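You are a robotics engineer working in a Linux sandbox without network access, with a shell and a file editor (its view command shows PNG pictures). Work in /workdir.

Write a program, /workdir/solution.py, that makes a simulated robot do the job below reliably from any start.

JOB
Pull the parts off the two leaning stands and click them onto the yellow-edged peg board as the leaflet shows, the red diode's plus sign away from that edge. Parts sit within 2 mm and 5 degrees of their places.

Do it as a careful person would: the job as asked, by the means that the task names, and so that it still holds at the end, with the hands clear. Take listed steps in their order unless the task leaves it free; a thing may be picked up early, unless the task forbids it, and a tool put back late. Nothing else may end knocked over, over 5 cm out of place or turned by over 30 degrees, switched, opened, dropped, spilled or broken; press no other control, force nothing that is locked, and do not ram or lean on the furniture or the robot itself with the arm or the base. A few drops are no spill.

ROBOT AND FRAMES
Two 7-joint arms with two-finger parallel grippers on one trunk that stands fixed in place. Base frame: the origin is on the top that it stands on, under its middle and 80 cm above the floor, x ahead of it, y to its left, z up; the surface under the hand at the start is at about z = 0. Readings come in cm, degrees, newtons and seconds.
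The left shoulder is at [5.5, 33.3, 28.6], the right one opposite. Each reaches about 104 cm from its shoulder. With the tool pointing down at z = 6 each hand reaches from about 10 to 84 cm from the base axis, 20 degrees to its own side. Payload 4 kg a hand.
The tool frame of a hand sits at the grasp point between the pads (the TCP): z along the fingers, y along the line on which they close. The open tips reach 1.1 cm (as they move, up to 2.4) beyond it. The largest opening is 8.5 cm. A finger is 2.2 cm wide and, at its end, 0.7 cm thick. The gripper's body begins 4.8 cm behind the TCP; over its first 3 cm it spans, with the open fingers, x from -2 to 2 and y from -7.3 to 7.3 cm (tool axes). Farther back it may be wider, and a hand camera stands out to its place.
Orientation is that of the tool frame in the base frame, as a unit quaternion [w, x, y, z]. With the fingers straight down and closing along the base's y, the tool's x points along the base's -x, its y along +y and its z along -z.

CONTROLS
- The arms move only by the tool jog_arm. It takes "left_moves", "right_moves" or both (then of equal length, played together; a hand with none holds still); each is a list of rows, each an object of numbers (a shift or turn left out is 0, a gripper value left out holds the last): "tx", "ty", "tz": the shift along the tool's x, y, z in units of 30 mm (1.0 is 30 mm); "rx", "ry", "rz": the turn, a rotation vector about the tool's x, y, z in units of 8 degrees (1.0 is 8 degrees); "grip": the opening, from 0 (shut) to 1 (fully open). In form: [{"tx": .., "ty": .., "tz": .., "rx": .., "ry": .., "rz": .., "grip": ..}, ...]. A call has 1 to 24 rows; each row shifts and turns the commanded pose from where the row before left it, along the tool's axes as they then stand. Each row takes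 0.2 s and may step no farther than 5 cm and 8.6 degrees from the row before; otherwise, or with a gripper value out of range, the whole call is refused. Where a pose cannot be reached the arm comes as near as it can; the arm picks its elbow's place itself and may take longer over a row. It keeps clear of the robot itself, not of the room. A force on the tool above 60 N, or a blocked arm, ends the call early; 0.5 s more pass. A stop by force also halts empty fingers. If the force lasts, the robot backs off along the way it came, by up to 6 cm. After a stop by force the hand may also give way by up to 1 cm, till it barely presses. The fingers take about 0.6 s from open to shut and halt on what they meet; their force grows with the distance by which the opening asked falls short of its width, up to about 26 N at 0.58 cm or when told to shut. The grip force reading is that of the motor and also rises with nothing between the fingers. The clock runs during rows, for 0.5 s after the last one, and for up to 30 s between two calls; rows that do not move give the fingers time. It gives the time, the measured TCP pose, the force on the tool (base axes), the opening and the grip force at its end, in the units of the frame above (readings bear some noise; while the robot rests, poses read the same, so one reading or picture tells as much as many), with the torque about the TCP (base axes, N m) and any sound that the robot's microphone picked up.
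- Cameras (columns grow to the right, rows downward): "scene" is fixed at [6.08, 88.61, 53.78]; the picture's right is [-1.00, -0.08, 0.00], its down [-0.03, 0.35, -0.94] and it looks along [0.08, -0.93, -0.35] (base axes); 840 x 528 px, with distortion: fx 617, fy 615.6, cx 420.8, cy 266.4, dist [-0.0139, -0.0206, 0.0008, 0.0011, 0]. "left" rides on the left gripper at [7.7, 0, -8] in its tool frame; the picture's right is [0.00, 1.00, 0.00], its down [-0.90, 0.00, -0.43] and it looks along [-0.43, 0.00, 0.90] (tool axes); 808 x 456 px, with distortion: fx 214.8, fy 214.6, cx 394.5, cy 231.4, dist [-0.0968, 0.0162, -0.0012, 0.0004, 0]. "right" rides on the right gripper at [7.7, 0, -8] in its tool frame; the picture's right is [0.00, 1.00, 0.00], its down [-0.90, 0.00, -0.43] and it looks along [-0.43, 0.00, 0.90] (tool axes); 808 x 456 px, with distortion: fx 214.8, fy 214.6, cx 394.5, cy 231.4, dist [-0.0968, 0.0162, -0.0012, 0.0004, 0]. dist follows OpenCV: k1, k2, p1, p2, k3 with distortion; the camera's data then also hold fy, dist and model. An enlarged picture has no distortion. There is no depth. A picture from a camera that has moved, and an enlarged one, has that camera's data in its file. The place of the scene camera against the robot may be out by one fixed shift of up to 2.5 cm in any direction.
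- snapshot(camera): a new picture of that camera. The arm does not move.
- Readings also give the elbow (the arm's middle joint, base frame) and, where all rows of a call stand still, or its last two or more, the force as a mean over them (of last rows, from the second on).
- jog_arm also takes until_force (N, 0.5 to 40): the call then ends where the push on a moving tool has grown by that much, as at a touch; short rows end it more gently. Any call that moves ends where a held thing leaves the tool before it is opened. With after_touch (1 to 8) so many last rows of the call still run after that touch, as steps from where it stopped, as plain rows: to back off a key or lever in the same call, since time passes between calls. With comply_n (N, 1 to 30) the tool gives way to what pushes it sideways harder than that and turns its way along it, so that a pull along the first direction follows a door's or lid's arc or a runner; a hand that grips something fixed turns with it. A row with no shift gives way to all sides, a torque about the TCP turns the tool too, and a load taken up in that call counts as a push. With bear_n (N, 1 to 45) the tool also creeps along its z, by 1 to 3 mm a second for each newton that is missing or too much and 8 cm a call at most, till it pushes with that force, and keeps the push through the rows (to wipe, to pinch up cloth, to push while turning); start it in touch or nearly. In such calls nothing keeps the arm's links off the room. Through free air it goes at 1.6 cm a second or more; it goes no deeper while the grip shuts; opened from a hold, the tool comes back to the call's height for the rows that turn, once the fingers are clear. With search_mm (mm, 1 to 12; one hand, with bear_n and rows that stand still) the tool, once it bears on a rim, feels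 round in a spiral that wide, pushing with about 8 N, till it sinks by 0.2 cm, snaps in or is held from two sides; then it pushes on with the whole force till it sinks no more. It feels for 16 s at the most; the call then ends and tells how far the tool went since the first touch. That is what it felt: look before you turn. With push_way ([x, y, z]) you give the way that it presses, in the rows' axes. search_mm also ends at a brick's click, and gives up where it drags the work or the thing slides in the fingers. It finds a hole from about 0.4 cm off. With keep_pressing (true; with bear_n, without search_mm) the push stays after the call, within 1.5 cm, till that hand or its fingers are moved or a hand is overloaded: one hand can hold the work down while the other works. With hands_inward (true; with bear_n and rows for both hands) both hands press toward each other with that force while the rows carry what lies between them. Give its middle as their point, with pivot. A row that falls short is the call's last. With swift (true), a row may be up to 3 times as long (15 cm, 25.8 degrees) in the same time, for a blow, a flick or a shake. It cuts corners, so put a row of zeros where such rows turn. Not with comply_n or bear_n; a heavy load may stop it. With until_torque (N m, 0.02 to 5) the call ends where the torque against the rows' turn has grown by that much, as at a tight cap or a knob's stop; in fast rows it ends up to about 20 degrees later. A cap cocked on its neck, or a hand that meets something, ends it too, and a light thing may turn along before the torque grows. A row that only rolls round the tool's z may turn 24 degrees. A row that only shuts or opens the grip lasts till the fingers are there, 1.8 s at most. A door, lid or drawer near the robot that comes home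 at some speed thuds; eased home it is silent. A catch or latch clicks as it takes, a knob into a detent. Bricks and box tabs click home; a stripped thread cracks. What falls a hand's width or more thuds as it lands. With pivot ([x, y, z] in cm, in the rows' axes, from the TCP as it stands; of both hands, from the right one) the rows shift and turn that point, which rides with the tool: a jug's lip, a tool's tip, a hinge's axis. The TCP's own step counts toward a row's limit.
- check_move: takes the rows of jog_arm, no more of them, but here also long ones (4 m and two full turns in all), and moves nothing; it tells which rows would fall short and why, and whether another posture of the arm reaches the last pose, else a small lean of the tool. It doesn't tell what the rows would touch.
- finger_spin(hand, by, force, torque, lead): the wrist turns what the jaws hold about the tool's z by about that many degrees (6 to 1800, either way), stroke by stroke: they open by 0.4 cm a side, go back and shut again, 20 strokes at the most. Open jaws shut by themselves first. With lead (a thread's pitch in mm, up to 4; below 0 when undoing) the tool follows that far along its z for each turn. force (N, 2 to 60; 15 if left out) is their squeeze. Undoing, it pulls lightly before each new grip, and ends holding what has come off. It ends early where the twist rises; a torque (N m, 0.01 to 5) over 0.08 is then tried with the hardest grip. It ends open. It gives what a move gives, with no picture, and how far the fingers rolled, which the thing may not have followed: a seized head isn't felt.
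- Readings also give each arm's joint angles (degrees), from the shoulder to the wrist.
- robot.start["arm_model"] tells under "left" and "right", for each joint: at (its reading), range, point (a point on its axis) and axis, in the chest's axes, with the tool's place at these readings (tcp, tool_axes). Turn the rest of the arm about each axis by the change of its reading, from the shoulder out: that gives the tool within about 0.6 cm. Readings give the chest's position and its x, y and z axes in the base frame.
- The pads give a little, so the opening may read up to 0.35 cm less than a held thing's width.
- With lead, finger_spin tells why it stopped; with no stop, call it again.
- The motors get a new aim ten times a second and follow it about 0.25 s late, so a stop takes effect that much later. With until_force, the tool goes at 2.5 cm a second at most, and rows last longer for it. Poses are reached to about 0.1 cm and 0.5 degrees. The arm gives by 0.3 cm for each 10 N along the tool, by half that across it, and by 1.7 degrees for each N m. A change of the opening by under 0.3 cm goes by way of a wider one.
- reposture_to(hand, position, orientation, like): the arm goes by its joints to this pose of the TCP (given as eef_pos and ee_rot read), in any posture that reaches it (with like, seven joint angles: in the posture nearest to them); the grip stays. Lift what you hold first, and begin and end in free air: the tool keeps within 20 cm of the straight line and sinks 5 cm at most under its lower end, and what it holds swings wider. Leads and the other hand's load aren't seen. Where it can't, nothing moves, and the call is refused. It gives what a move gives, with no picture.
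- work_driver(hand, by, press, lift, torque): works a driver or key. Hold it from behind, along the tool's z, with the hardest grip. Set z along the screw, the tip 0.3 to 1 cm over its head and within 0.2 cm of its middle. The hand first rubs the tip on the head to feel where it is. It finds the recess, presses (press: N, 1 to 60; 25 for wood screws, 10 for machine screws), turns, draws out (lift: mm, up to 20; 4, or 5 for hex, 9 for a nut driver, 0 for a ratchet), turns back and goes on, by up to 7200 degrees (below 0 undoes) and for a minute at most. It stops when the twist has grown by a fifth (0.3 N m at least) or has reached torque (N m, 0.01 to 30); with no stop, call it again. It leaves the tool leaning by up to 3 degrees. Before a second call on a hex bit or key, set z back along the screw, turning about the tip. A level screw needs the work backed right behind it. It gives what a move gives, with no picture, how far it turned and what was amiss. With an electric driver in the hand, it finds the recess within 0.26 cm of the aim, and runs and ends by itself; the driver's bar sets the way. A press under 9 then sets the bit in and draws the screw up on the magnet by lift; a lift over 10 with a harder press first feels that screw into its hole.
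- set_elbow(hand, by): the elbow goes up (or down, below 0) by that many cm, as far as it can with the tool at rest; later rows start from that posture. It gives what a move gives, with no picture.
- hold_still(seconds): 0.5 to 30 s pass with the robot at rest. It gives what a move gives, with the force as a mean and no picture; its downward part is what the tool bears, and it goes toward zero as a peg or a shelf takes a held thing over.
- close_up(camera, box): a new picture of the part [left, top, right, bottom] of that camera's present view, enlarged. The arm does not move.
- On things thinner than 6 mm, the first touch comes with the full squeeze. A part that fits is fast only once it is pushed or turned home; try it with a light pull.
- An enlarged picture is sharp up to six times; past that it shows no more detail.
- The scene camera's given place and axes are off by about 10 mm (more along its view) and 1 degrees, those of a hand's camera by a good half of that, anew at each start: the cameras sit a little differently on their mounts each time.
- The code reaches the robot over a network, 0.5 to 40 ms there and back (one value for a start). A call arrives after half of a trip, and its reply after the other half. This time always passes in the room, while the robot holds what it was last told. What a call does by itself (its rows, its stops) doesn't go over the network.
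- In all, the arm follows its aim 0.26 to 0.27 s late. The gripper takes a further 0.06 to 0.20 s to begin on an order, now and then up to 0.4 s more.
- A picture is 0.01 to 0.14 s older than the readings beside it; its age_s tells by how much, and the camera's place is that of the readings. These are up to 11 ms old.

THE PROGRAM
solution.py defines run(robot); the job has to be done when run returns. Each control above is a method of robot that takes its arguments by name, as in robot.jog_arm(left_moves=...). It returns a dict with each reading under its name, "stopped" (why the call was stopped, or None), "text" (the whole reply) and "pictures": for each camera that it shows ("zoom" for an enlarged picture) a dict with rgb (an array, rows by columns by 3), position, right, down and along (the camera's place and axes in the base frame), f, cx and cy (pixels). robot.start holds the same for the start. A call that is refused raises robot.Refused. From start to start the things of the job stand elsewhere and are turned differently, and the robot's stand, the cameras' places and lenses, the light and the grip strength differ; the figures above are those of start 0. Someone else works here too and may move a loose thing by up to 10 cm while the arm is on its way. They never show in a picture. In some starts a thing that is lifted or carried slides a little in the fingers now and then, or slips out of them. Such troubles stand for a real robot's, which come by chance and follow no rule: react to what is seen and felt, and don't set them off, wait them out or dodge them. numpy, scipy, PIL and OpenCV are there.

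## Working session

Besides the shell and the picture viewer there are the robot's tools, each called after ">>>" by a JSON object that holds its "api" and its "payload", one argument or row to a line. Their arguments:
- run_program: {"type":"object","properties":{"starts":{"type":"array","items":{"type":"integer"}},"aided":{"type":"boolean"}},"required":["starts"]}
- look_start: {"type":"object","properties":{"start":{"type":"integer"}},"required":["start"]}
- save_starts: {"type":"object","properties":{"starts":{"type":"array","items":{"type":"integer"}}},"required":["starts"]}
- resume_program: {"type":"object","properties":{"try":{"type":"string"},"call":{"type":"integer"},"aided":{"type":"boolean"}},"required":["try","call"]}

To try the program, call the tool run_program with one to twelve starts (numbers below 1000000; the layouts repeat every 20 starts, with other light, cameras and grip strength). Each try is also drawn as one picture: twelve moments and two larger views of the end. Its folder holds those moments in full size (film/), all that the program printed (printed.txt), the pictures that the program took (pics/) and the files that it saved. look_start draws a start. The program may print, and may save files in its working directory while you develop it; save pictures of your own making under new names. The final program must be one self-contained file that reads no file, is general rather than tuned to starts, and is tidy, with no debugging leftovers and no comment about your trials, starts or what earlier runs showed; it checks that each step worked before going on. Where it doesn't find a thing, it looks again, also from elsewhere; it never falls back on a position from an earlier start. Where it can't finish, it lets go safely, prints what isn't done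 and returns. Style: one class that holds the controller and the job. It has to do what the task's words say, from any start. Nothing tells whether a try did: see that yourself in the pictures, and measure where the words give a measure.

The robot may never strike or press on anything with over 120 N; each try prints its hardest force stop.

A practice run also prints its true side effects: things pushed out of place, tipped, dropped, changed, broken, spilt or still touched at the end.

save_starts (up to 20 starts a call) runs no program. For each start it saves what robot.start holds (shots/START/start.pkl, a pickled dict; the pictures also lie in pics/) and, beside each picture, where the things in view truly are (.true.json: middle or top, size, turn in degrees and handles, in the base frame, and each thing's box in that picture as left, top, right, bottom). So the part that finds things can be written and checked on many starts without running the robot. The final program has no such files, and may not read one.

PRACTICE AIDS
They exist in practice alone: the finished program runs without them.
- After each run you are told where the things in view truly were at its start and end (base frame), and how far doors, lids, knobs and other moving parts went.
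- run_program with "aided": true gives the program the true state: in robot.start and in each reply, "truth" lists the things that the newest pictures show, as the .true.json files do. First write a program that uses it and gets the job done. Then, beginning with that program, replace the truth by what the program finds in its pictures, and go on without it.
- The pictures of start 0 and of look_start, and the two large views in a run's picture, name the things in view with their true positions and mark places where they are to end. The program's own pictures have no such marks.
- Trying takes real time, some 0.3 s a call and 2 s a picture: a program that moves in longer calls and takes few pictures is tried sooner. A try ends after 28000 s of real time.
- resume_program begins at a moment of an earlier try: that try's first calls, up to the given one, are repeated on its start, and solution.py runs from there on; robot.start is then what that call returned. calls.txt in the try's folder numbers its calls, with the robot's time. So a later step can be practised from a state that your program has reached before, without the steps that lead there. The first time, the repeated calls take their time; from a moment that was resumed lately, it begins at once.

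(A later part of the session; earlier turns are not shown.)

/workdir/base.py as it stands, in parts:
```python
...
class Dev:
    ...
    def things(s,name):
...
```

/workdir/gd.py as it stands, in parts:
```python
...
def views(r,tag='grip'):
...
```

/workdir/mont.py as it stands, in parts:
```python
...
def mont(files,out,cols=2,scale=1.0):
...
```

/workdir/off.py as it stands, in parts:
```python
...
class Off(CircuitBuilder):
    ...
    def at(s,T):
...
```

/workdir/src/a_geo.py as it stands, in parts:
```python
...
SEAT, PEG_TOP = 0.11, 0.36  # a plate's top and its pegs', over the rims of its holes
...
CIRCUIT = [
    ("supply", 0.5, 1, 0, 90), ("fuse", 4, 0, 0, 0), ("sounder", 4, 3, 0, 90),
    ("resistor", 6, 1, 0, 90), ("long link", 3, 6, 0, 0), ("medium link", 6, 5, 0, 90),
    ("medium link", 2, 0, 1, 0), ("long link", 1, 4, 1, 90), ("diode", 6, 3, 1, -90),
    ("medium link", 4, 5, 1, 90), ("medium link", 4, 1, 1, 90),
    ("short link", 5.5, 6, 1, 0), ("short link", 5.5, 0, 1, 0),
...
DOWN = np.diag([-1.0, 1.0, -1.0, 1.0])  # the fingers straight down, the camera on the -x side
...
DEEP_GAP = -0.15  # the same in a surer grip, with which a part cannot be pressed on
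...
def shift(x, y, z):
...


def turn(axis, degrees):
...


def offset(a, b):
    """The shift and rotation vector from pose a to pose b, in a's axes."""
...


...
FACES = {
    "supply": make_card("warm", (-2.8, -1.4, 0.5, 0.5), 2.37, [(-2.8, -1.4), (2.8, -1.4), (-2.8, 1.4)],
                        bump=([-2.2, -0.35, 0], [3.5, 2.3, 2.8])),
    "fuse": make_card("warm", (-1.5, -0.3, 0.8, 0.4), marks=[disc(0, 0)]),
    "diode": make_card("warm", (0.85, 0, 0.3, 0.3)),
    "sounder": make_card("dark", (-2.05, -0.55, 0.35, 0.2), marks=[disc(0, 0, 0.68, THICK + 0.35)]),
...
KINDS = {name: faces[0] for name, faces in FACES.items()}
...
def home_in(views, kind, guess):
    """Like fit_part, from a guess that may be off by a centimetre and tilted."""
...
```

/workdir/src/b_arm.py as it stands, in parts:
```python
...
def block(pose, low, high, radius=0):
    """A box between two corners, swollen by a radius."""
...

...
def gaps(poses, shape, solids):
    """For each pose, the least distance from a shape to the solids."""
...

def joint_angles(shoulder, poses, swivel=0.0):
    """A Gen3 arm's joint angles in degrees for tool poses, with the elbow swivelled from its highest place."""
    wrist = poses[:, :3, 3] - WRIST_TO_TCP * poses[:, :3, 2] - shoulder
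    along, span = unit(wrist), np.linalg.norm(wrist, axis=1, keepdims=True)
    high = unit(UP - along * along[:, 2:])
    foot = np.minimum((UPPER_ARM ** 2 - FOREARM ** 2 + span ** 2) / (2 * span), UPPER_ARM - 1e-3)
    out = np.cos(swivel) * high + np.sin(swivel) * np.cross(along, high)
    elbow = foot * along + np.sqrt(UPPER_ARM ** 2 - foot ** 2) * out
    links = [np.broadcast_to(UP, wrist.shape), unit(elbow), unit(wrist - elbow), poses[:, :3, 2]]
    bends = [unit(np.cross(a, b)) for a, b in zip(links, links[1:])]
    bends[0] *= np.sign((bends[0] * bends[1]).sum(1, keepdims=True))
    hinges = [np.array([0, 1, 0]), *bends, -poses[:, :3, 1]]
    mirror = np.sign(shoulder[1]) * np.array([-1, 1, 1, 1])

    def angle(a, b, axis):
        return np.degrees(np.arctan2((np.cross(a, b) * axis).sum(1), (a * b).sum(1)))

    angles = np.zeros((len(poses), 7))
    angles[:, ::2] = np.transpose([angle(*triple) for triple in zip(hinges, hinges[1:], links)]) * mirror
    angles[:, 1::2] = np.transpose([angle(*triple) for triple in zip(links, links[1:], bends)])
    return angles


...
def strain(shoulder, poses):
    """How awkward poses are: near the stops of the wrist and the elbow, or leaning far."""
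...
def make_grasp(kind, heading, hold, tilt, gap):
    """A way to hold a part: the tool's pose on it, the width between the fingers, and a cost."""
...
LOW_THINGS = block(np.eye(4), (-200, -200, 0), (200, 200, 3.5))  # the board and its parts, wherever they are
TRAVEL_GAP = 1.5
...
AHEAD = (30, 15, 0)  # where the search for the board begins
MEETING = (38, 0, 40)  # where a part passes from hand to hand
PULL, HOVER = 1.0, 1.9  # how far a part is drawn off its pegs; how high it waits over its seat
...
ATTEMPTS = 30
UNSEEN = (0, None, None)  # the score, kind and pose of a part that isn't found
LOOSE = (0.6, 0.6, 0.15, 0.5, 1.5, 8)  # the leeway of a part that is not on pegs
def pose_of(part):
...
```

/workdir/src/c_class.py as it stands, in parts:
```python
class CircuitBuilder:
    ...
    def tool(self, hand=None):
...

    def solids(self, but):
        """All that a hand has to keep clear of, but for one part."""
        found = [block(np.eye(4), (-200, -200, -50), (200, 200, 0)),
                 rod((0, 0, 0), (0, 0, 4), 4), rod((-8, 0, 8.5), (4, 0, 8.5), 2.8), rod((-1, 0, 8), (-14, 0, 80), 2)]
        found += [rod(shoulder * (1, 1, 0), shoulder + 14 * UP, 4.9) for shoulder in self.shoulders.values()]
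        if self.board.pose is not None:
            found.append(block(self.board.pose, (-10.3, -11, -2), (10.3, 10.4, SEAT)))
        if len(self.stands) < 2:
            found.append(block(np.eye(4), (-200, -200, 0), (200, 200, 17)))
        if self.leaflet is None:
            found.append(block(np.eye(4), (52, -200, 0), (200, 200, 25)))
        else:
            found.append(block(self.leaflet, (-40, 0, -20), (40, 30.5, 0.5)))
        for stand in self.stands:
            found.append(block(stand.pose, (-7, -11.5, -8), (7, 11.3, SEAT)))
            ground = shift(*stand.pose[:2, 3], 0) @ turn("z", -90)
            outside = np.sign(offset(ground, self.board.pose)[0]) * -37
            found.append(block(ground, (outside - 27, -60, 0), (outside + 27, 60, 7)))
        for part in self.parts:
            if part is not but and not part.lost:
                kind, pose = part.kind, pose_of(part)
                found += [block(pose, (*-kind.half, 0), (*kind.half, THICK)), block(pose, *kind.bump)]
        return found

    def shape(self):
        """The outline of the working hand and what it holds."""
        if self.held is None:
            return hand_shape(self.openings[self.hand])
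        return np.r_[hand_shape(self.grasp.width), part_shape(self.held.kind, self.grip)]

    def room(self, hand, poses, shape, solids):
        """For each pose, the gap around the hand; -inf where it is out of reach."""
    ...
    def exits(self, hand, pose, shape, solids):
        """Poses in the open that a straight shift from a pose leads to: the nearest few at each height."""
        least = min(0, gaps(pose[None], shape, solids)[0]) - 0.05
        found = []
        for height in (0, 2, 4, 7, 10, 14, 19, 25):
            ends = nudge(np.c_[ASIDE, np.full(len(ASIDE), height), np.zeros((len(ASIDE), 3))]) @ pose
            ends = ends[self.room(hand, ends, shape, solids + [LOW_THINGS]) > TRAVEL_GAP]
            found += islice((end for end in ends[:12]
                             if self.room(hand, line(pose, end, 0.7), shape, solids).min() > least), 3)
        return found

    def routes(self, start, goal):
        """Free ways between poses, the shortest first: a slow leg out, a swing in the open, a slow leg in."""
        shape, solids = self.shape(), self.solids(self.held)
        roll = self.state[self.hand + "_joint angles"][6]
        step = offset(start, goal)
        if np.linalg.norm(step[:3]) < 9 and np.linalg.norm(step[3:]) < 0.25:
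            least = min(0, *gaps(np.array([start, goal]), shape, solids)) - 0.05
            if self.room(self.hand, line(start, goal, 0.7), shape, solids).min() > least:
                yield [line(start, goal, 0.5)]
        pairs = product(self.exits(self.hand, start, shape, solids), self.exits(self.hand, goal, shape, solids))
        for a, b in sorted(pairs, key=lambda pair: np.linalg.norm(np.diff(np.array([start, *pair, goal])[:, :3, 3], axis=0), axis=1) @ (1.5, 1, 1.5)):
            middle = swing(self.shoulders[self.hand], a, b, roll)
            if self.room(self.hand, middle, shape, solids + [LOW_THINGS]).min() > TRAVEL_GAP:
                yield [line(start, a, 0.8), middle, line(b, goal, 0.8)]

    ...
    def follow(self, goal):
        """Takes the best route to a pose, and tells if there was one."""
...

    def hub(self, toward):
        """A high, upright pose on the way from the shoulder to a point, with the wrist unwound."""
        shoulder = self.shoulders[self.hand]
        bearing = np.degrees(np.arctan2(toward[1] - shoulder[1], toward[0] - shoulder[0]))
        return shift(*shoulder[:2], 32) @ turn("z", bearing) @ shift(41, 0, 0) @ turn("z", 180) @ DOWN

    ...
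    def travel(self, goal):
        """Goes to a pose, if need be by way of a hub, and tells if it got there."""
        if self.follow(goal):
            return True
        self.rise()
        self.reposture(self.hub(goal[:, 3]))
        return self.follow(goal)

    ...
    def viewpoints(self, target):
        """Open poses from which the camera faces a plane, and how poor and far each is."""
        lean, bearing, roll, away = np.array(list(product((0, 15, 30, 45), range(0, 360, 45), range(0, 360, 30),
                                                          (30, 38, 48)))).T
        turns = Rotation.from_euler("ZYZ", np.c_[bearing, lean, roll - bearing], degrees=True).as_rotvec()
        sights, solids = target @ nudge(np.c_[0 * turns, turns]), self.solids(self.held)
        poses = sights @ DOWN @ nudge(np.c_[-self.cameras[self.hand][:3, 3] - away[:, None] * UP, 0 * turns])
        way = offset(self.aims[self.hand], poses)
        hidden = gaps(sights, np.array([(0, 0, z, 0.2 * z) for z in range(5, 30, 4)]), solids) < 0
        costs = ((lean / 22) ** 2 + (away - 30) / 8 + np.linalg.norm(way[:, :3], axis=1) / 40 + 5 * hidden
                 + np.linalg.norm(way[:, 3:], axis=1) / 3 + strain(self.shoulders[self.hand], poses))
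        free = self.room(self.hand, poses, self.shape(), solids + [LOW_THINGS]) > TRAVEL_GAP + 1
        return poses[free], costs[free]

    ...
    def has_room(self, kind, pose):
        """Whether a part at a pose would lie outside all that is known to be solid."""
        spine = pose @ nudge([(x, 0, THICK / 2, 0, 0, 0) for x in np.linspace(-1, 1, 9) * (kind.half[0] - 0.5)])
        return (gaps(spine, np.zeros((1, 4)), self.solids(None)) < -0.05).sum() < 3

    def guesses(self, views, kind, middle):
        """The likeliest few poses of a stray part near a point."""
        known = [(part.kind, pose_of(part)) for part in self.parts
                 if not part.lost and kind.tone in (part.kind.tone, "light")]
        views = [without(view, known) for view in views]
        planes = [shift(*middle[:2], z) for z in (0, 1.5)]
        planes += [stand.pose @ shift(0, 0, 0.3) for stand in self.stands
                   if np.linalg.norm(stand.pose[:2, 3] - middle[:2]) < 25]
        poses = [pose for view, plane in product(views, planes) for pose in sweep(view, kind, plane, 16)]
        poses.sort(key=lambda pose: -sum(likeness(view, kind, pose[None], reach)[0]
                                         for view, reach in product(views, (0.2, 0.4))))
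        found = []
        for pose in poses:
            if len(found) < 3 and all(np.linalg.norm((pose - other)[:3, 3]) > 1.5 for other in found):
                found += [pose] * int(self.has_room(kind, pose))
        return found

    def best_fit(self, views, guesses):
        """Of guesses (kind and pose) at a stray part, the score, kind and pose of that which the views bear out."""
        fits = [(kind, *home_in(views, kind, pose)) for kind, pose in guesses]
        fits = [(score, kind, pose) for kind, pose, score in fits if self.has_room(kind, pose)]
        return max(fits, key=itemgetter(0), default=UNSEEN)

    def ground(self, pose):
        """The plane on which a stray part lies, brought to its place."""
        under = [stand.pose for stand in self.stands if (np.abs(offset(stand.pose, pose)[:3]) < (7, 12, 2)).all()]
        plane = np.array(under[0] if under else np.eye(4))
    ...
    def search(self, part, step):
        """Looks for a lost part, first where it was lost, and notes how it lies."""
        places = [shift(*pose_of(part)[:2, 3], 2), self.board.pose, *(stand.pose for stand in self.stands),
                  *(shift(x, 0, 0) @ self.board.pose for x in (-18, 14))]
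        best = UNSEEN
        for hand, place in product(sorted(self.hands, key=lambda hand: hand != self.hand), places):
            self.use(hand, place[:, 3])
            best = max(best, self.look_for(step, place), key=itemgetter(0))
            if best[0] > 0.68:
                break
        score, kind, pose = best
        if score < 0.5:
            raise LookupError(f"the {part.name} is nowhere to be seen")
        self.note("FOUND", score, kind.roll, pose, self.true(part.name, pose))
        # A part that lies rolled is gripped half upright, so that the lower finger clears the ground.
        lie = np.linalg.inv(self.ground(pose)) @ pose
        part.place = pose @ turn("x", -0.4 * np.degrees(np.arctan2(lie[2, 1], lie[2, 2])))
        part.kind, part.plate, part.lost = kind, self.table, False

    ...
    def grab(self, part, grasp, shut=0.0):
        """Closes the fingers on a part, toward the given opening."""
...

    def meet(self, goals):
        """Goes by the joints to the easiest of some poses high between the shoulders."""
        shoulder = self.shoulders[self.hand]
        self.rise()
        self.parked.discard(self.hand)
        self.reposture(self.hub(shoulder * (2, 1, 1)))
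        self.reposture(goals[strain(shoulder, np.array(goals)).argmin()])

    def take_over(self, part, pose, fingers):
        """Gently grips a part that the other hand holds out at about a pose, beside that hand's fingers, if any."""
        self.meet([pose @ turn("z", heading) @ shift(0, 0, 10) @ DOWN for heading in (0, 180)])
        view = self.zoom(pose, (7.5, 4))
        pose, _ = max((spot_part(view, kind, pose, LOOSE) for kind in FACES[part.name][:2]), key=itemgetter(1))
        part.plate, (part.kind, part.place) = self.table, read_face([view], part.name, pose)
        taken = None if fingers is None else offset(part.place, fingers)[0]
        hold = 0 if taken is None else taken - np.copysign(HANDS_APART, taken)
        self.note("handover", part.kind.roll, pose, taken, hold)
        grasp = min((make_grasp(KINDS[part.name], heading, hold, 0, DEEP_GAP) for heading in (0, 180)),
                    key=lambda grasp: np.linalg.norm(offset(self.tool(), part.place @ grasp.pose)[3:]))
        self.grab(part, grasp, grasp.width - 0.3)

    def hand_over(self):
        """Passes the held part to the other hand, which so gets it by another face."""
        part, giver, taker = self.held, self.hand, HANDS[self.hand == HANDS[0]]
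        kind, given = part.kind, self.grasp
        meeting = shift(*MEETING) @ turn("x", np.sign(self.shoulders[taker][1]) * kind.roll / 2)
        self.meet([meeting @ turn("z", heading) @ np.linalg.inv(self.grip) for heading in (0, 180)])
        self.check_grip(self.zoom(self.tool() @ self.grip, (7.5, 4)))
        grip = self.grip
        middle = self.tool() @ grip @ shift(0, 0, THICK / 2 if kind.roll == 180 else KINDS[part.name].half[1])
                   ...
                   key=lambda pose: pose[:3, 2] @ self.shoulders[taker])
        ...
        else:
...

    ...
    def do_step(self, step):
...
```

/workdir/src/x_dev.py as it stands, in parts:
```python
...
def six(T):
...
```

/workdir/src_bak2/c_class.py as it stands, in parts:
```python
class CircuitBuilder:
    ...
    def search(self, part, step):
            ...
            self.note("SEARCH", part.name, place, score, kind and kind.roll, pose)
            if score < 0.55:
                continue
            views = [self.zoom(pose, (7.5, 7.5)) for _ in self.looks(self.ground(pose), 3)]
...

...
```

View /workdir/runs/035_start124/film.png

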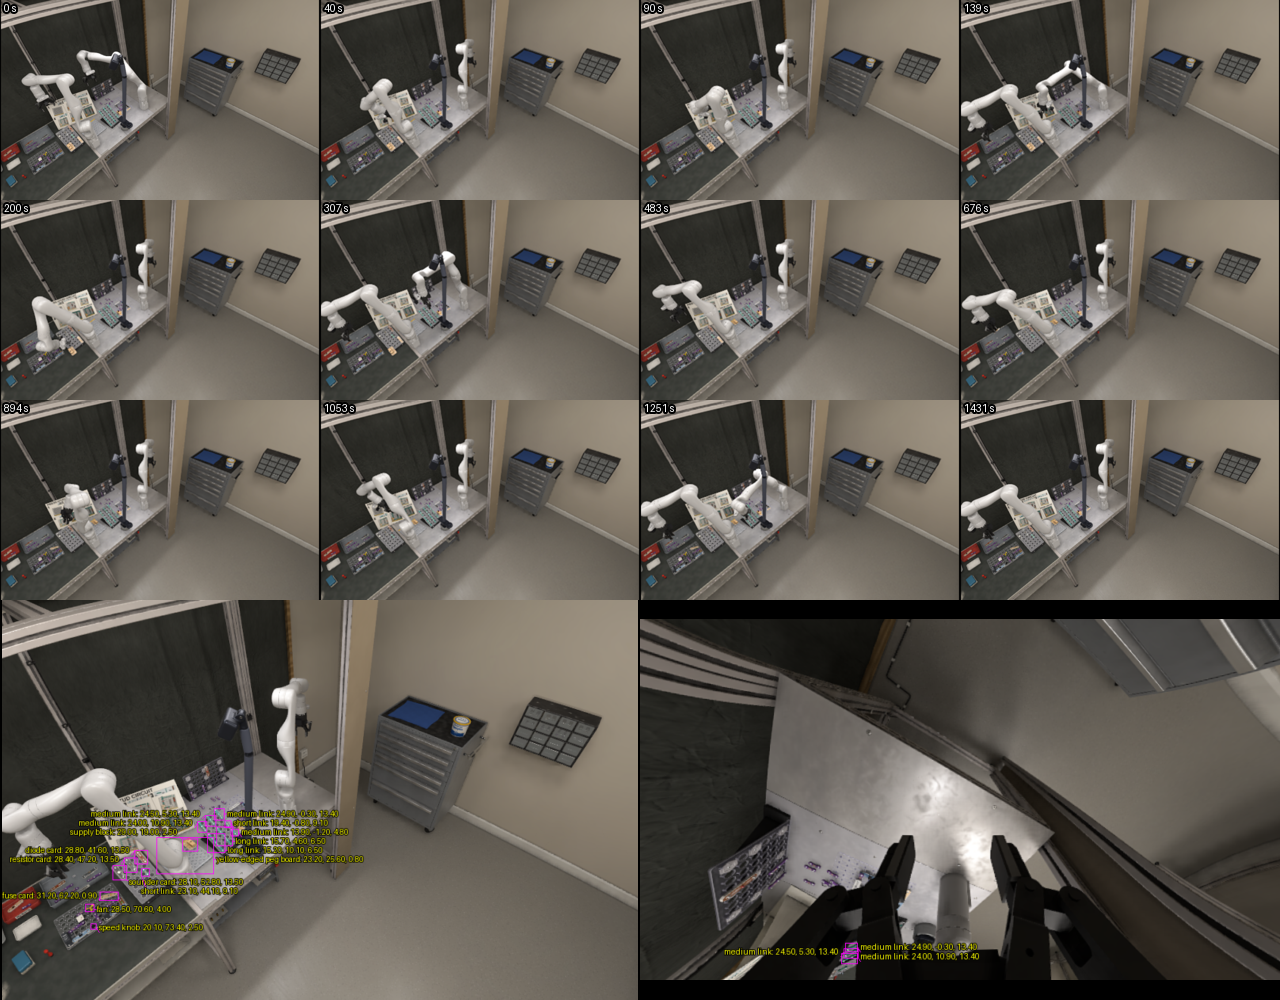

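```bash
cd /workdir && cat off.py; for f in runs/0{2,3}*/log.txt; do n=$(grep -c "slipped" $f); d=$(grep -c "DROP [a-z]* *[a-z]* \[" $f); [ $n -gt 0 ] && [ $d -eq 0 ] && echo -n "$(basename $(dirname $f)):$n "; done; echo; grep -o "HUB" f0.txt | wc -l; grep HUB f0.txt | cut -c1-3 | tr '\n' ' '; wc -l f0.txt
```

```text
from t4 import *
import truth
class Stub:
    Refused=KeyError
    def __init__(s,start): s.start=start
class Off(CircuitBuilder):
    def __init__(s,n):
        st=pickle.load(open(f'shots/{n}/start.pkl','rb'));super().__init__(Stub(st));s.out=[];s.state=dict(st)
        t=truth.load(n);g=lambda n:[x for x in t if x['name']==n]
        b=g('yellow-edged peg board')[0];s.board.pose=shift(*b['centre'][:2],1.08)@turn('z',b['yaw'])@shift(0,.35,0)
        ll=sorted(g('long link'),key=lambda x:x['centre'][1])[0];r=g('resistor card')[0]
        s.stands=[Record(pose=shift(*x['centre'][:2],8.6)@turn('z',x['yaw'])@shift(dx,0,0)@turn('z',-90)@turn('x',38),holes=STAND_HOLES) for x,dx in((ll,3.75),(r,-5.05))]
        lf=g('leaflet')
        for f in glob.glob('runs/032_start%d/log.txt'%(80+n)):
            import re;c,yaw=eval(re.search(r'LOOK.*?\] (\[\(.*\)\])',open(f).read()).group(1))[0];lf=[dict(centre=c,yaw=yaw)]
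        L=shift(*lf[0]['centre'][:2],0)@turn('z',lf[0]['yaw']) if lf else shift(max(b['centre'][0]+26,53),b['centre'][1],0)@turn('z',-90)
        s.leaflet=L@shift(0,-9.65,0)@turn('x',62)
        s.parts=[Record(name=n,kind=KINDS[n],plate=s.stands[si],place=src_place(c,r),fast=False,lost=False) for n,si,c,r in SRC]
        s.hands=HANDS;s.len=0;s.hubs=0;s.high=0
    def note(s,*a):
        if a[0]=='plan': s.cost=a[2]
        if a[0]=='TROUBLE': s.out.append('TROUBLE %s'%a[1])
    def find_board(s): return True
    def at(s,T):
        s.aims[s.hand]=T;s.state[s.hand+'_joint angles']=joint_angles(s.shoulders[s.hand],T[None])[0]
    def tool(s,hand=None):
        return s.aims[hand or s.hand] if hasattr(s,'aims') else super().tool(hand)
    def reposture(s,g):
        s.at(g)
        if s.held: s.out.append('HUB!')
    def follow(s,goal):
        for legs in s.routes(s.aims[s.hand],goal):
            if s.held: s.high=max(s.high,max(l[:,2,3].max() for l in legs))
            s.at(goal);return True
        s.out.append('(nf)');return False
    def creep(s,goal,*a,**k): s.at(goal);return True
    def set_opening(s,o): s.openings[s.hand]=o
    def holding(s): return True
    def check_part(s,p): return True
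    def check_grip(s,v): return True
    def zoom(s,*a): return None
    def refit(s,*a): return True
    def settle(s,g): s.at(g)
    def press_on(s,step):
        c=s.creep
        def creep(goal,*a,**k): s.snapped=True;return c(goal)
        s.creep=creep;super().press_on(step);s.creep=c
    def plan(s,step):
        part,hand,g,site=super().plan(step)
        s.out.append('%s:%s%s%d%s=%d%s'%(step[0][:3],hand[0],'L' if g.lengthwise else '',g.tilt,'o' if g.cost-max(.5*g.tilt,-1.2*g.tilt)>20 else '',s.cost,'' if site is None else '>T(%d,%d)'%tuple(site[:2,3])))
        return part,hand,g,site
if __name__=='__main__':
  for n in map(int,sys.argv[1:]):
    t=time.time();o=Off(n)
    try:
        for step in CIRCUIT: o.do_step(step)
    except RuntimeError as e: o.out.append('FAIL '+str(e))
    print(n,' '.join(o.out),'high %.0f'%o.high,'%.0fs'%(time.time()-t),flush=True)
024_start21:1 026_start32:1 030_start65:1 031_start78:2 031_start80:2 035_start124:3 035_start128:1 035_start129:2 035_start130:1 
5
1 s 4 s 15  20 f0.txt
```

```bash
cd /workdir && for f in runs/0{27,28,29,30,31}*/log.txt; do d=$(grep -cE "DROP " $f); r=$(dirname $f); echo "$(basename $r) drops $d found $(grep -c FOUND $f) flips $(grep -c 'plan flip' $f) $(cut -c1-90 $r/printed.txt | head -1)"; done
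```

```text
027_start40 drops 0 found 0 flips 0 
027_start41 drops 0 found 0 flips 0 
027_start42 drops 0 found 0 flips 0 
027_start43 drops 0 found 0 flips 0 
027_start45 drops 0 found 0 flips 0 
027_start46 drops 0 found 0 flips 0 
027_start48 drops 0 found 0 flips 0 
027_start50 drops 0 found 0 flips 0 
028_start51 drops 3 found 3 flips 1 Stopped: the medium link could not be put on (no medium link can be brought to its seat). 
028_start52 drops 7 found 8 flips 4 Stopped: the diode is nowhere to be seen. Not on the board: diode, medium link, medium lin
028_start53 drops 6 found 7 flips 2 
029_start54 drops 1 found 1 flips 1 Stopped: the supply could not be put on (no supply can be brought to its seat). Not on the
029_start55 drops 1 found 1 flips 2 Stopped: it found no way there; nothing moved. Not on the board: fuse, sounder, resistor, 
029_start56 drops 5 found 9 flips 8 
029_start57 drops 1 found 0 flips 0 Stopped: the supply is nowhere to be seen. Not on the board: supply, fuse, sounder, resist
029_start58 drops 1 found 0 flips 0 Stopped: the supply is nowhere to be seen. Not on the board: supply, fuse, sounder, resist
029_start59 drops 2 found 2 flips 3 Stopped: the sounder could not be put on (it found no way there; nothing moved). Not on th
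030_start62 drops 1 found 0 flips 0 ~~~~~~^^^^^^^^^^
030_start63 drops 1 found 0 flips 0 ~~~~~~^^^^^^^^^^
030_start65 drops 1 found 1 flips 0 ~~~~~~^^^^^^^^^^
030_start66 drops 1 found 0 flips 0 ~~~~~~^^^^^^^^^^
030_start70 drops 1 found 0 flips 0 ~~~~~~^^^^^^^^^^
030_start74 drops 1 found 0 flips 0 ~~~~~~^^^^^^^^^^
031_start75 drops 1 found 2 flips 1 Stopped: the long link is nowhere to be seen. Not on the board: long link, medium link, me
031_start76 drops 8 found 10 flips 9 
031_start77 drops 6 found 6 flips 6 Stopped: the medium link could not be put on (no medium link can be brought to its seat). 
031_start78 drops 5 found 7 flips 7 
031_start79 drops 8 found 11 flips 9 
031_start80 drops 0 found 1 flips 0 Stopped: the fuse is nowhere to be seen. Not on the board: fuse, sounder, resistor, long l
```

```bash
cd /workdir && grep -v CHECK runs/031_start76/log.txt | sed -E 's/ +/ /g; s/\[ /[/g' | awk '/plan flip/{n++} n==2' | cut -c1-170 | head -42; grep -h "slipped" -B3 runs/031_start{75,78,80}/log.txt | sed -E 's/ +/ /g' | cut -c1-150
```

```text
[479 672 r] plan flip 1 right (180, 0, 0)
[484 684 r] follow travel [14.52 19.12 8.01 89.95 -0.47 176.65] [88 43 9 88 -4 48 11] [-0. 0.03 0.06]
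[485 684 r] check long link [0.09 -0.03 0.18 -0.02 -0.83 -0.05] 0.86
[487 687 r] follow close_in [14.8 19.2 3.7 89.95 -1.3 176.63] [88 46 10 91 -6 41 13] [-0.04 -0.03 0.03]
[491 691 r] at [0. 0.02 0.05 0.13 0. -0.09]
[492 692 r] closed 1.42 1.38 [0.1, 0.9, 0.2]
[498 700 r] follow rise [12.82 7.43 32. 80.46 0. 180. ] [89 14 12 88 -3 78 3] [0.03 0.02 0.05]
[499 705 r] reposture [0 14 0 88 0 78 0] [0 14 1 88 0 78 0]
[500 710 r] reposture [-1 23 0 127 -90 90 60] [-2 23 -2 127 -89 89 60]
[501 710 r] grip [-0.04 0. 0.05 0.4 -1.09 0.18] 0.87
[502 714 l] reposture [0 14 0 88 0 78 0] [-1 14 -1 88 0 78 0]
[503 718 l] reposture [-13 24 0 125 -78 97 60] [-14 24 -2 124 -78 96 60]
[504 718 l] handover 0 [37.94 -0.54 40. 0.41 0.04 -89.78] -0.032657846955302716 2.6673421530446975
[507 722 l] follow travel [35.22 7.23 40.04 0.41 0.04 90.22] [-12 21 -3 132 -81 94 63] [0.02 0.07 -0. ]
[508 722 l] check long link [-0.02 0. 0.09 0.02 0.53 -0.01] 0.93
[510 724 l] follow close_in [35.24 2.79 40.02 0.95 0.03 90.2 ] [-6 20 -6 132 -89 88 62] [0.02 0.02 -0.05]
[512 727 l] at [0.02 0.01 -0. -0.04 -0.05 -0.05]
[513 728 l] closed 1.42 1.38 [-0.3, -0.4, 0.0]
[517 739 r] reposture [-59 14 0 88 0 78 0] [-59 14 0 88 0 78 0]
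[517 739 l] plan ('long link', 3, 6, 0, 0) 103 left (0, np.float64(2.6673421530446975), 0) [37.96 -0.46 40.01 -179.05 -0.03 89.8 ] [20. -4.58 0. 90. 0. 0. ]
[521 748 l] follow travel [20. -1.91 6.29 -90. 0. 180. ] [64 32 -4 118 4 30 18] [0.09 -0.09 0.02]
[522 748 l] grip [0.01 0.08 -0.17 -0.8 -1.92 0.07] 0.94
[524 750 l] follow close_in [20.11 -1.84 3.37 -90.05 -1.92 179.2 ] [62 35 -6 121 4 22 19] [0.11 -0.04 0.07]
[525 752 l] jog_arm ['stopped in row 9 touch']
[525 752 l] down [-0.04 0.06 0.2 0.09 0.42 0.23]
[527 755 l] plan ('long link', 3, 6, 0, 0) 0 left (0, 0, 0) [20. -4.58 0. 90. 0. 0. ] 
[530 760 l] follow travel [20. -4.58 8.12 -90. 0. 180. ] [66 32 -5 113 5 36 16] [0. 0.01 0.02]
[531 760 l] check long link [0.07 0. 0.1 -0.18 0.03 0.17] 0.97
[533 762 l] follow close_in [19.99 -4.5 3.72 -89.83 -0.04 -179.82] [67 37 -4 115 6 29 15] [0.02 -0.02 -0.01]
[535 764 l] at [-0.03 -0. 0.09 0.22 0.05 -0.15]
[536 766 l] closed 1.42 1.38 [0.0, 0.5, 0.3]
[542 774 l] follow travel [43.52 7.16 10.19 -91.95 -0.18 179.96] [30 34 -7 101 5 44 53] [0. -0.07 0.03]
[545 776 l] follow close_in [43.42 7.13 5.82 -91.9 0.06 179.91] [30 39 -7 104 6 38 52] [-0.03 0.02 0.01]
[546 776 l] grip [-0.07 0.07 0.09 -0.47 -0.18 -0.16] 0.96
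[549 781 l] jog_arm ['heard: snap', 'stopped in row 10 touch']
[549 781 l] pressed [-0.08 0.04 -0.02 -0.56 0.04 -0.08] [-2.1, -1.4, 0.9] True
[553 786 l] follow travel [43.45 7.16 9.43 -91.78 -0.04 -179.96] [29 35 -8 102 6 44 52] [-0.17 -0.15 -0.01]
[554 786 l] check long link [-0. 0. 0.01 -0.02 0.01 0.02] 0.98
[562 807 l] follow travel [39.35 -15.59 18.03 -122.21 -34.85 -131.88] [53 32 2 128 -168 36 -139] [-0.08 0.07 -0.03]
[563 807 l] check medium link [0. -0.02 0.02 -0.13 -0.01 -0.01] 0.97
[565 810 l] follow close_in [41.18 -18.81 15.55 -122.42 -34.83 -131.84] [54 38 2 121 -170 36 -139] [-0.04 0.09 0.15]
[568 813 l] at [0.01 0.06 0.04 0.06 -0. -0.08]
[261 425 r] at [ 0. -0.03 -0.08 0.09 -0. -0.1 ]
[262 426 r] closed 2.09 2.06 [-0.2, 0.4, 0.8]
[266 432 r] jog_arm ['stopped in row 8 (right hand): the held thing left the tool; the commanded pose is now the measured one']
[266 432 r] TROUBLE RuntimeError('the fuse has slipped out of the fingers')
--
[476 743 l] at [-0.02 0.15 -0.01 0.16 0.43 -0.06]
[477 744 l] closed 1.39 1.38 [0.3, -0.6, 0.4]
[481 752 l] jog_arm ['heard: thud', 'stopped in row 20 (left hand): the held thing left the tool; the commanded pose is now the measured one']
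[481 752 l] PRELUDE TROUBLE the long link has slipped out of the fingers
--
[742 1070 r] at [ 0.04 -0.09 0.02 -0.1 0.21 0.18]
[743 1071 r] closed 2.13 2.06 [-0.1, -0.4, -0.3]
[747 1078 r] jog_arm ['heard: thud', 'stopped in row 18 (right hand): the held thing left the tool; the commanded pose is now the measured one']
[747 1078 r] PRELUDE TROUBLE the diode has slipped out of the fingers
--
[1206 1754 l] at [ 0.03 -0. 0.01 0.1 0.31 0.12]
[1207 1756 l] closed 4.2 4.16 [-0.3, -1.5, 3.7]
[1211 1765 l] jog_arm ['stopped in row 24 (left hand): the held thing left the tool; the commanded pose is now the measured one']
[1211 1765 l] PRELUDE TROUBLE the short link has slipped out of the fingers
--
[73 114 r] follow close_in [ 16.59 31.27 7.65 -3.33 4.73 -179.77] [ 80 59 5 53 -10 69 -78] [-0.03 0.13 0.04]
[76 117 r] at [ 0.02 -0.07 -0.05 0.08 -0.21 -0.25]
[77 118 r] closed 4.65 4.74 [0.3, 0.4, -0.9]
[82 128 r] TROUBLE RuntimeError('the supply has slipped out of the fingers')
--
[177 270 r] follow rise [ 13.05 7.39 32. 80.1 0. 180. ] [76 14 -4 87 1 78 -1] [ 0.08 0.05 -0.06]
[178 274 r] reposture [ 0 14 0 88 0 78 0] [ 5 14 0 88 0 78 0]
[178 274 r] reposture_to ['heard: thud', 'stopped (right hand): the held thing left the tool; the commanded pose is now the measured one']
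[178 274 r] PRELUDE TROUBLE the fuse has slipped out of the fingers
```

```bash
cd /workdir && cat > t29.py <<'E'
from gd import *
get,lines,calls=views('035_start124')
ns=[n for n in calls if 333<n<349];print(ns)
mont([cv2.resize(get(n,'l').rgb[...,::-1],(520,440)) for n in ns[:3]],'v/a.png',3)
E
python t29.py
```

```text
[338, 343, 348]
```

View /workdir/v/a.png

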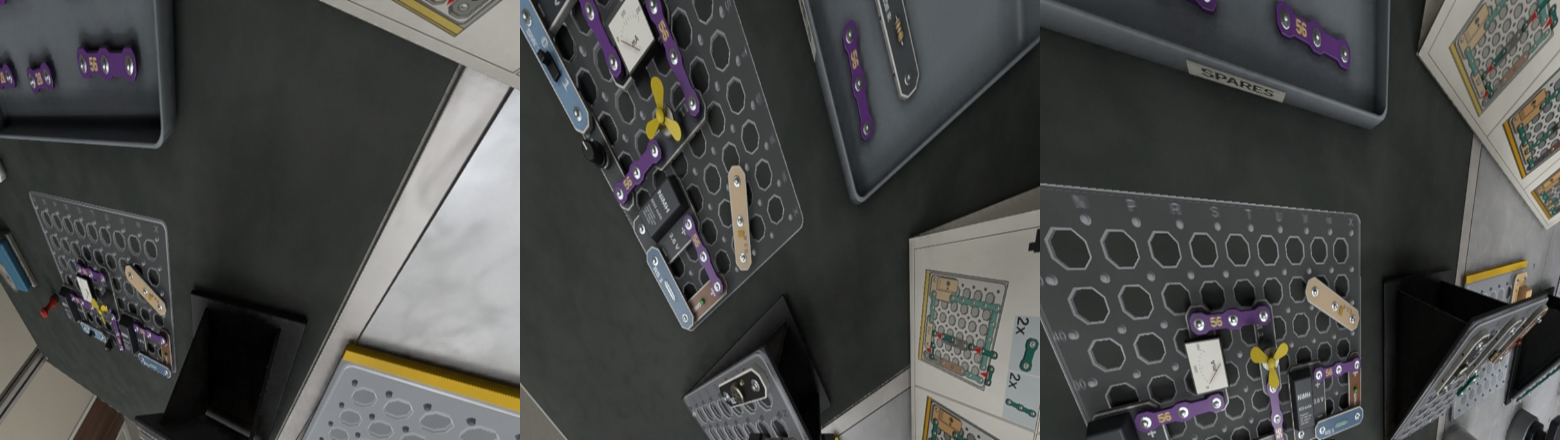

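```bash
cd /workdir && python - <<'E'
p='src/c_class.py';s=open(p).read()
def rep(a,b,n=1):
    global s
    assert s.count(a)>=1,a
    if n: assert s.count(a)==n,(a,s.count(a))
    s=s.replace(a,b)
rep('''    def solids(self, but):
        """All that a hand has to keep clear of, but for one part."""
''','''    def things(self, but):
        """The solids that stand for the table, the robot and the things of the job, but for one part."""
''')
rep('''        for stand in self.stands:
            found.append(block(stand.pose, (-7, -11.5, -8), (7, 11.3, SEAT)))
            ground = shift(*stand.pose[:2, 3], 0) @ turn("z", -90)
            outside = np.sign(offset(ground, self.board.pose)[0]) * -37
            found.append(block(ground, (outside - 27, -60, 0), (outside + 27, 60, 7)))
''','''        found += [block(stand.pose, (-7, -11.5, -8), (7, 11.3, SEAT)) for stand in self.stands]
''')
rep('''    def shape(self):''','''    def outskirts(self):
        """The spaces beyond the stands, where things lie that are no part of the job."""
        return [block(shift(0, y + np.copysign(37, y - self.board.pose[1, 3]), 0), (-200, -27, -5), (200, 27, 7))
                for y in (stand.pose[1, 3] for stand in self.stands)]

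    def solids(self, but):
        """All that a hand has to keep clear of, but for one part; it may enter the outskirts to fetch a part."""
        poses = np.array([pose_of(part) for part in self.parts if not part.lost])
        return self.things(but) + [space for space in self.outskirts() if not within(poses, [space]).any()]

    def in_open(self, hand, poses, shape, solids):
        """For each pose, whether the hand may move freely there."""
        return self.room(hand, poses, shape, [*solids, LOW_THINGS, *self.outskirts()]) > TRAVEL_GAP

    def shape(self):''')
rep("ends[self.room(hand, ends, shape, solids + [LOW_THINGS]) > TRAVEL_GAP]","ends[self.in_open(hand, ends, shape, solids)]")
rep("if self.room(self.hand, middle, shape, solids + [LOW_THINGS]).min() > TRAVEL_GAP:","if self.in_open(self.hand, middle, shape, solids).all():")
rep("free = self.room(self.hand, poses, self.shape(), solids + [LOW_THINGS]) > TRAVEL_GAP + 1","free = self.in_open(self.hand, poses, self.shape() + (0, 0, 0, 1), solids)")
rep('''    def hub(self, toward):
        """A high, upright pose on the way from the shoulder to a point, with the wrist unwound."""''','''    def hub(self, toward, reach=41, height=32):
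        """An upright pose on the way from the shoulder to a point, with the wrist unwound."""''')
rep('''shift(*shoulder[:2], 32) @ turn("z", bearing) @ shift(41, 0, 0)''','''shift(*shoulder[:2], height) @ turn("z", bearing) @ shift(reach, 0, 0)''')
rep('''        """Goes to a pose, if need be by way of a hub, and tells if it got there."""
        if self.follow(goal):
            return True
''','''        """Goes to a pose, if need be by way of a hub, and tells if it got there; a load stays near the board."""
        if self.follow(goal):
            return True
        if self.held is not None:
            board = self.board.pose[:3, 3]
            reach = np.clip(np.linalg.norm((board - self.shoulders[self.hand])[:2]), 27, 60)
            if self.follow(self.hub(board, reach, 21)) and self.follow(goal):
                return True
''')
rep("return (gaps(spine, np.zeros((1, 4)), self.solids(None)) < -0.05).sum() < 3","return within(spine, self.things(None)).sum() < 3")
rep("if len(found) < 3 and all(","if len(found) < 4 and all(")
rep('''        """Of guesses (kind and pose) at a stray part, the score, kind and pose of that which the views bear out."""
        fits = [(kind, *home_in(views, kind, pose)) for kind, pose in guesses]
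        fits = [(score, kind, pose) for kind, pose, score in fits if self.has_room(kind, pose)]
''','''        """Of guesses (kind and pose) at a stray part, the score, kind and pose of that which the views bear out.

        A find in the outskirts may be another kit's part, and so never counts as sure.
        """
        fits = [(kind, *home_in(views, kind, pose)) for kind, pose in guesses]
        fits = [(score * (SURE if within(pose[None], self.outskirts())[0] else 1), kind, pose)
                for kind, pose, score in fits if self.has_room(kind, pose)]
''')
rep('''        places = [shift(*pose_of(part)[:2, 3], 2), self.board.pose, *(stand.pose for stand in self.stands),
                  *(shift(x, 0, 0) @ self.board.pose for x in (-18, 14))]
        best = UNSEEN
        for hand, place in product(sorted(self.hands, key=lambda hand: hand != self.hand), places):
''','''        last = shift(*pose_of(part)[:2, 3], 2)
        plates = [plate.pose for plate in (self.board, *self.stands)]
        places = [last, *plates, *(shift(plate[0, 3] + x, plate[1, 3], 1) for plate in plates for x in (-17, 15))]
        places.sort(key=lambda place: np.linalg.norm((place - last)[:2, 3]))
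        best = UNSEEN
        for hand, place in product(sorted(self.hands, key=lambda hand: hand != self.hand), places):
''')
rep("if best[0] > 0.68:","if best[0] > SURE:")
rep("if score < 0.5:\n            raise LookupError","if score < 0.55:\n            raise LookupError")
a=s.index('    def meet(self');b=s.index('    def take_over')
s=s[:a]+'''    def meet(self, goals):
        """Goes to the easiest of some poses high over the board."""
        self.parked.discard(self.hand)
        if not any(self.travel(goals[index]) for index in strain(self.shoulders[self.hand], np.array(goals)).argsort()):
            raise RuntimeError(f"the {self.hand} hand cannot meet the other one")

'''+s[b:]
rep('''        meeting = shift(*MEETING) @ turn("x", np.sign(self.shoulders[taker][1]) * kind.roll / 2)
''','''        x, y = np.maximum(self.board.pose[:2, 3], (30, -np.inf))
        meeting = (shift(x, y, MEETING_HEIGHT) @ turn("z", np.degrees(np.arctan2(y, x)) / 2)
                   @ turn("x", np.sign(self.shoulders[taker][1]) * kind.roll / 2))
''')
open(p,'w').write(s)
p='src/b_arm.py';s=open(p).read()
rep("MEETING = (38, 0, 40)  # where a part passes from hand to hand","MEETING_HEIGHT = 34  # at which a part passes from hand to hand")
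rep("UNSEEN =","SURE = 0.68  # the score above which a stray part counts as found\nUNSEEN =")
rep('''def joint_angles(''','''def within(poses, solids):
    """For each pose, whether its origin lies in one of the solids."""
    return gaps(poses, np.zeros((1, 4)), solids) < -0.05


def joint_angles(''')
open(p,'w').write(s)
E
(python off.py 1 15 > f1.txt &) ; python off.py 4; sleep 45; cat f1.txt
```

```text
4 sup:lL24=134>T(37,31) sup:rL-12=38 fus:lL46=148>T(10,19) (nf) fus:r0=18 sou:lL36=62 (nf) res:lL36=59 (nf) lon:r0=14 med:r-12=20 med:r0=2 lon:r24=15 dio:rL36=38 med:r0=3 med:l36=36 sho:rL-24=83 sho:l46=52 high 25 66s
1 sup:lL0=39 fus:lL24=47 sou:l0=10 res:lL-12=37 lon:r24=20 med:r0=9 med:r12=10 lon:l36=58 (nf) (nf) HUB! dio:lL12=55 med:l0=5 med:r0=13 sho:r12=9 sho:l36=45 high 32 70s
```

```bash
cd /workdir && cat f1.txt | tail -1; cat > t30.py <<'E'
from off import *
class O2(Off):
    def follow(s,goal):
        a=s.aims[s.hand];r=super().follow(goal)
        if not r or getattr(s,'v',0)>0:
            s.v=3 if not r else s.v-1
            print(r,s.hand,six(a),six(goal),joint_angles(s.shoulders[s.hand],np.array([a,goal])).round().astype(int).tolist(),[len(s.exits(s.hand,p,s.shape(),s.solids(s.held))) for p in(a,goal)])
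        return r
o=O2(int(sys.argv[1]))
for step in CIRCUIT[:int(sys.argv[2])]: o.do_step(step)
E
python t30.py 1 8
```

```text
1 sup:lL0=39 fus:lL24=47 sou:l0=10 res:lL-12=37 lon:r24=20 med:r0=9 med:r12=10 lon:l36=58 (nf) (nf) HUB! dio:lL12=55 med:l0=5 med:r0=13 sho:r12=9 sho:l36=45 high 32 70s
False left [  15.76   19.26    8.69    7.    -74.   -180.  ] [  42.65   42.21   10.18 -179.    -36.    180.  ] [[139, 65, 0, 137, 40, 56, 165], [-10, 50, 0, 82, 5, 85, -173]] [21, 24]
False left [  15.76   19.26    8.69    7.    -74.   -180.  ] [ 36.65  36.51  21.     6.53   0.   180.  ] [[139, 65, 0, 137, 40, 56, 165], [-7, 7, 0, 118, 0, 54, 0]] [21, 24]
True left [  15.76   19.26    8.69    7.    -74.   -180.  ] [ 29.73  -0.45  32.   -54.66   0.   180.  ] [[139, 65, 0, 137, 40, 56, 165], [55, 14, 0, 88, 0, 78, 0]] [21, 21]
True left [ 45.77  43.    32.    14.11   0.   180.  ] [  42.65   42.21   10.18 -179.    -36.    180.  ] [[-14, 14, 0, 88, 0, 78, 0], [-10, 50, 0, 82, 5, 85, -173]] [21, 24]
True left [  42.65   42.21   10.18 -179.    -36.    180.  ] [  40.     42.17    6.54 -179.    -36.    180.  ] [[-10, 50, 0, 82, 5, 85, -173], [-10, 51, 0, 89, 6, 77, -174]] [24, 21]
```

```bash
cd /workdir && python - <<'E'
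p='src/c_class.py';s=open(p).read()
a='''        if self.held is not None:
            board = self.board.pose[:3, 3]
            reach = np.clip(np.linalg.norm((board - self.shoulders[self.hand])[:2]), 27, 60)
            if self.follow(self.hub(board, reach, 21)) and self.follow(goal):
                return True
'''
b='''        if self.held is not None:
            for point in np.linspace(self.board.pose[:2, 3], self.aims[self.hand][:2, 3], 3):
                reach = np.clip(np.linalg.norm(point - self.shoulders[self.hand][:2]), 27, 60)
                if self.follow(self.hub(point, reach, 23)) and self.follow(goal):
                    return True
'''
assert a in s
open(p,'w').write(s.replace(a,b))
E
cat f1.txt | tail -1
cat > t31.py <<'E'
# offline hand-over reach test
from off import *
class O3(Off):
    def take_over(s,part,pose,fingers):
        s.meet([pose @ turn("z", h) @ shift(0, 0, 10) @ DOWN for h in (0, 180)])
        part.plate,part.kind,part.place=s.table,KINDS[part.name],pose
        g=min((make_grasp(KINDS[part.name],h,2.7,0,DEEP_GAP) for h in(0,180)),key=lambda g:np.linalg.norm(offset(s.tool(),part.place@g.pose)[3:]))
        s.grab(part,g);s.out.append(str(joint_angles(s.shoulders[s.hand],s.tool()[None])[0].round().astype(int)[3:]))
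rng=np.random.default_rng(int(sys.argv[1]))
for n in map(int,sys.argv[1:]):
  for k in range(4):
    o=O3(n);o.parked={'left'};o.at(o.hub((30,-30)));step=CIRCUIT[[0,1,4,11][k]]
    part=[p for p in o.parts if p.name==step[0]][0];part.lost=True
    part.kind=FACES[step[0]][1+(k>1 and rng.uniform()<.5)]
    sites=o.sites(part.kind,o.solids(None));part.plate,part.place,part.lost=o.table,sites[rng.integers(len(sites))],False
    o.hand='left';o.at(o.hub((10,45)));o.hand='right'
    t=time.time()
    try: o.do_step(step)
    except RuntimeError as e: o.out.append('FAIL '+str(e))
    print(n,part.place[:2,3].round(),' '.join(o.out)[:260],'%.0fs'%(time.time()-t),flush=True)
E
(python t31.py 1 4 11 > f1.txt &); python t30.py 1 8 | cut -c1-70; python t31.py 0 8; sleep 20; cat f1.txt
```

```text
15 sup:l36o=82 fus:lL36=58 (nf) sou:l24=29 res:l24=32 lon:r0=8 med:r24=16 med:r46o=78 lon:r12=14 dio:lL24=54 (nf) med:r0=6 med:r0=2 sho:r0=2 sho:l36=45 high 35 60s
False left [  15.76   19.26    8.69    7.    -74.   -180.  ] [  42.65 
False left [  15.76   19.26    8.69    7.    -74.   -180.  ] [ 36.65  
True left [  15.76   19.26    8.69    7.    -74.   -180.  ] [ 32.18  2
True left [ 32.18  26.37  23.   -14.23   0.   180.  ] [  42.65   42.21
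True left [  42.65   42.21   10.18 -179.    -36.    180.  ] [  40.    Traceback (most recent call last):
  File "/workdir/t31.py", line 18, in <module>
    try: o.do_step(step)
         ~~~~~~~~~^^^^^^
  File "core", line 1475, in do_step
  File "core", line 1465, in attempt
  File "core", line 1450, in advance
  File "/workdir/off.py", line 50, in plan
    s.out.append('%s:%s%s%d%s=%d%s'%(step[0][:3],hand[0],'L' if g.lengthwise else '',g.tilt,'o' if g.cost-max(.5*g.tilt,-1.2*g.tilt)>20 else '',s.cost,'' if site is None else '>T(%d,%d)'%tuple(site[:2,3])))
                                                                                                                                                ^^^^^^
AttributeError: 'O3' object has no attribute 'cost'
Traceback (most recent call last):
  File "/workdir/t31.py", line 18, in <module>
    try: o.do_step(step)
         ~~~~~~~~~^^^^^^
  File "core", line 1475, in do_step
  File "core", line 1465, in attempt
  File "core", line 1450, in advance
  File "/workdir/off.py", line 50, in plan
    s.out.append('%s:%s%s%d%s=%d%s'%(step[0][:3],hand[0],'L' if g.lengthwise else '',g.tilt,'o' if g.cost-max(.5*g.tilt,-1.2*g.tilt)>20 else '',s.cost,'' if site is None else '>T(%d,%d)'%tuple(site[:2,3])))
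                                                                                                                                                ^^^^^^
AttributeError: 'O3' object has no attribute 'cost'
```

```bash
cd /workdir && sed -i 's/s.hands=HANDS;s.len=0/s.cost=0;s.hands=HANDS;s.len=0/' off.py && (python t31.py 1 4 11 > f1.txt &);  python t31.py 0 8; sleep 60; cat f1.txt
```

```text
0 [34.  6.] sup:r0=0 TROUBLE RuntimeError('the left hand finds no way to [31.   8.8 34. ]') TROUBLE RuntimeError('the left hand finds no way to [31.   8.8 34. ]') sup:r0=0 TROUBLE RuntimeError('the left hand finds no way to [31.   8.8 34. ]') TROUBLE RuntimeError('the lef 15s
0 [ 3. -8.] fus:r0=0 [137 -83  92  78] fus:l0o=92>T(20,3) fus:l0=3 7s
0 [0. 8.] lon:r-12=0 [121 -50  63   7] lon:l0o=103>T(20,3) lon:l0=2 6s
0 [7. 8.] sho:rL24=0 [114 -50  65  10] sho:l0o=102>T(20,3) sho:r0=4 5s
8 [-7. -6.] sup:r0=0 [137 -84  91  78] sup:l0o=73>T(22,0) sup:rL0=26 7s
8 [ 3. -8.] fus:r0=0 [137 -83  91  78] fus:l0o=93>T(25,0) fus:l0=1 6s
8 [0. 8.] lon:r0=0 [127 -85  92  71] lon:l0o=101>T(25,3) lon:l0=2 6s
8 [7. 8.] sho:rL0=0 [137 -83  91  78] sho:l0o=102>T(25,0) sho:l0=2 4s
1 [-7. -6.] sup:rL0=0 [115 -57 106  67] sup:l0o=178>T(40,37) sup:lL0=31 8s
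1 [ 3. -8.] fus:r12=0 [115 -57 106  67] fus:l0o=159>T(32,32) fus:r12=13 8s
1 [0. 8.] lon:l46=0 [  68 -101   74   36] lon:r0o=118>T(20,30) lon:r24=15 6s
1 [7. 8.] sho:lL36=0 [  82 -104   75   44] sho:r0o=110>T(22,30) sho:r12=8 5s
4 [-7. -6.] sup:l0=0 [ 110 -107   80   61] sup:r0o=164>T(37,31) sup:rL-12=34 6s
4 [ 3. -8.] fus:r12=0 [136 -53  98  80] fus:l0o=98>T(37,22) fus:l0=7 5s
4 [0. 8.] lon:l0=0 [ 84 -47  56  -9] lon:r0o=111>T(37,25) lon:r0=10 5s
4 [7. 8.] sho:rL0=0 [120 -42  85  29] sho:l0o=180>T(37,25) sho:rL-24=82 6s
11 [-7. -6.] sup:r0=0 [133 -51 100  78] sup:l0o=158>T(33,24) sup:r0=13 6s
11 [ 3. -8.] fus:l46=0 [ 104 -107   79   57] fus:r0o=92>T(12,20) fus:r0=0 4s
11 [0. 8.] lon:r0=0 [124 -38  93  36] lon:l0o=155>T(33,24) lon:r0=8 4s
11 [42. 38.] TROUBLE RuntimeError('no short link can be brought to its seat') TROUBLE RuntimeError('no short link can be brought to its seat') TROUBLE RuntimeError('no short link can be brought to its seat') TROUBLE RuntimeError('no short link can be brought to its seat')  9s
```

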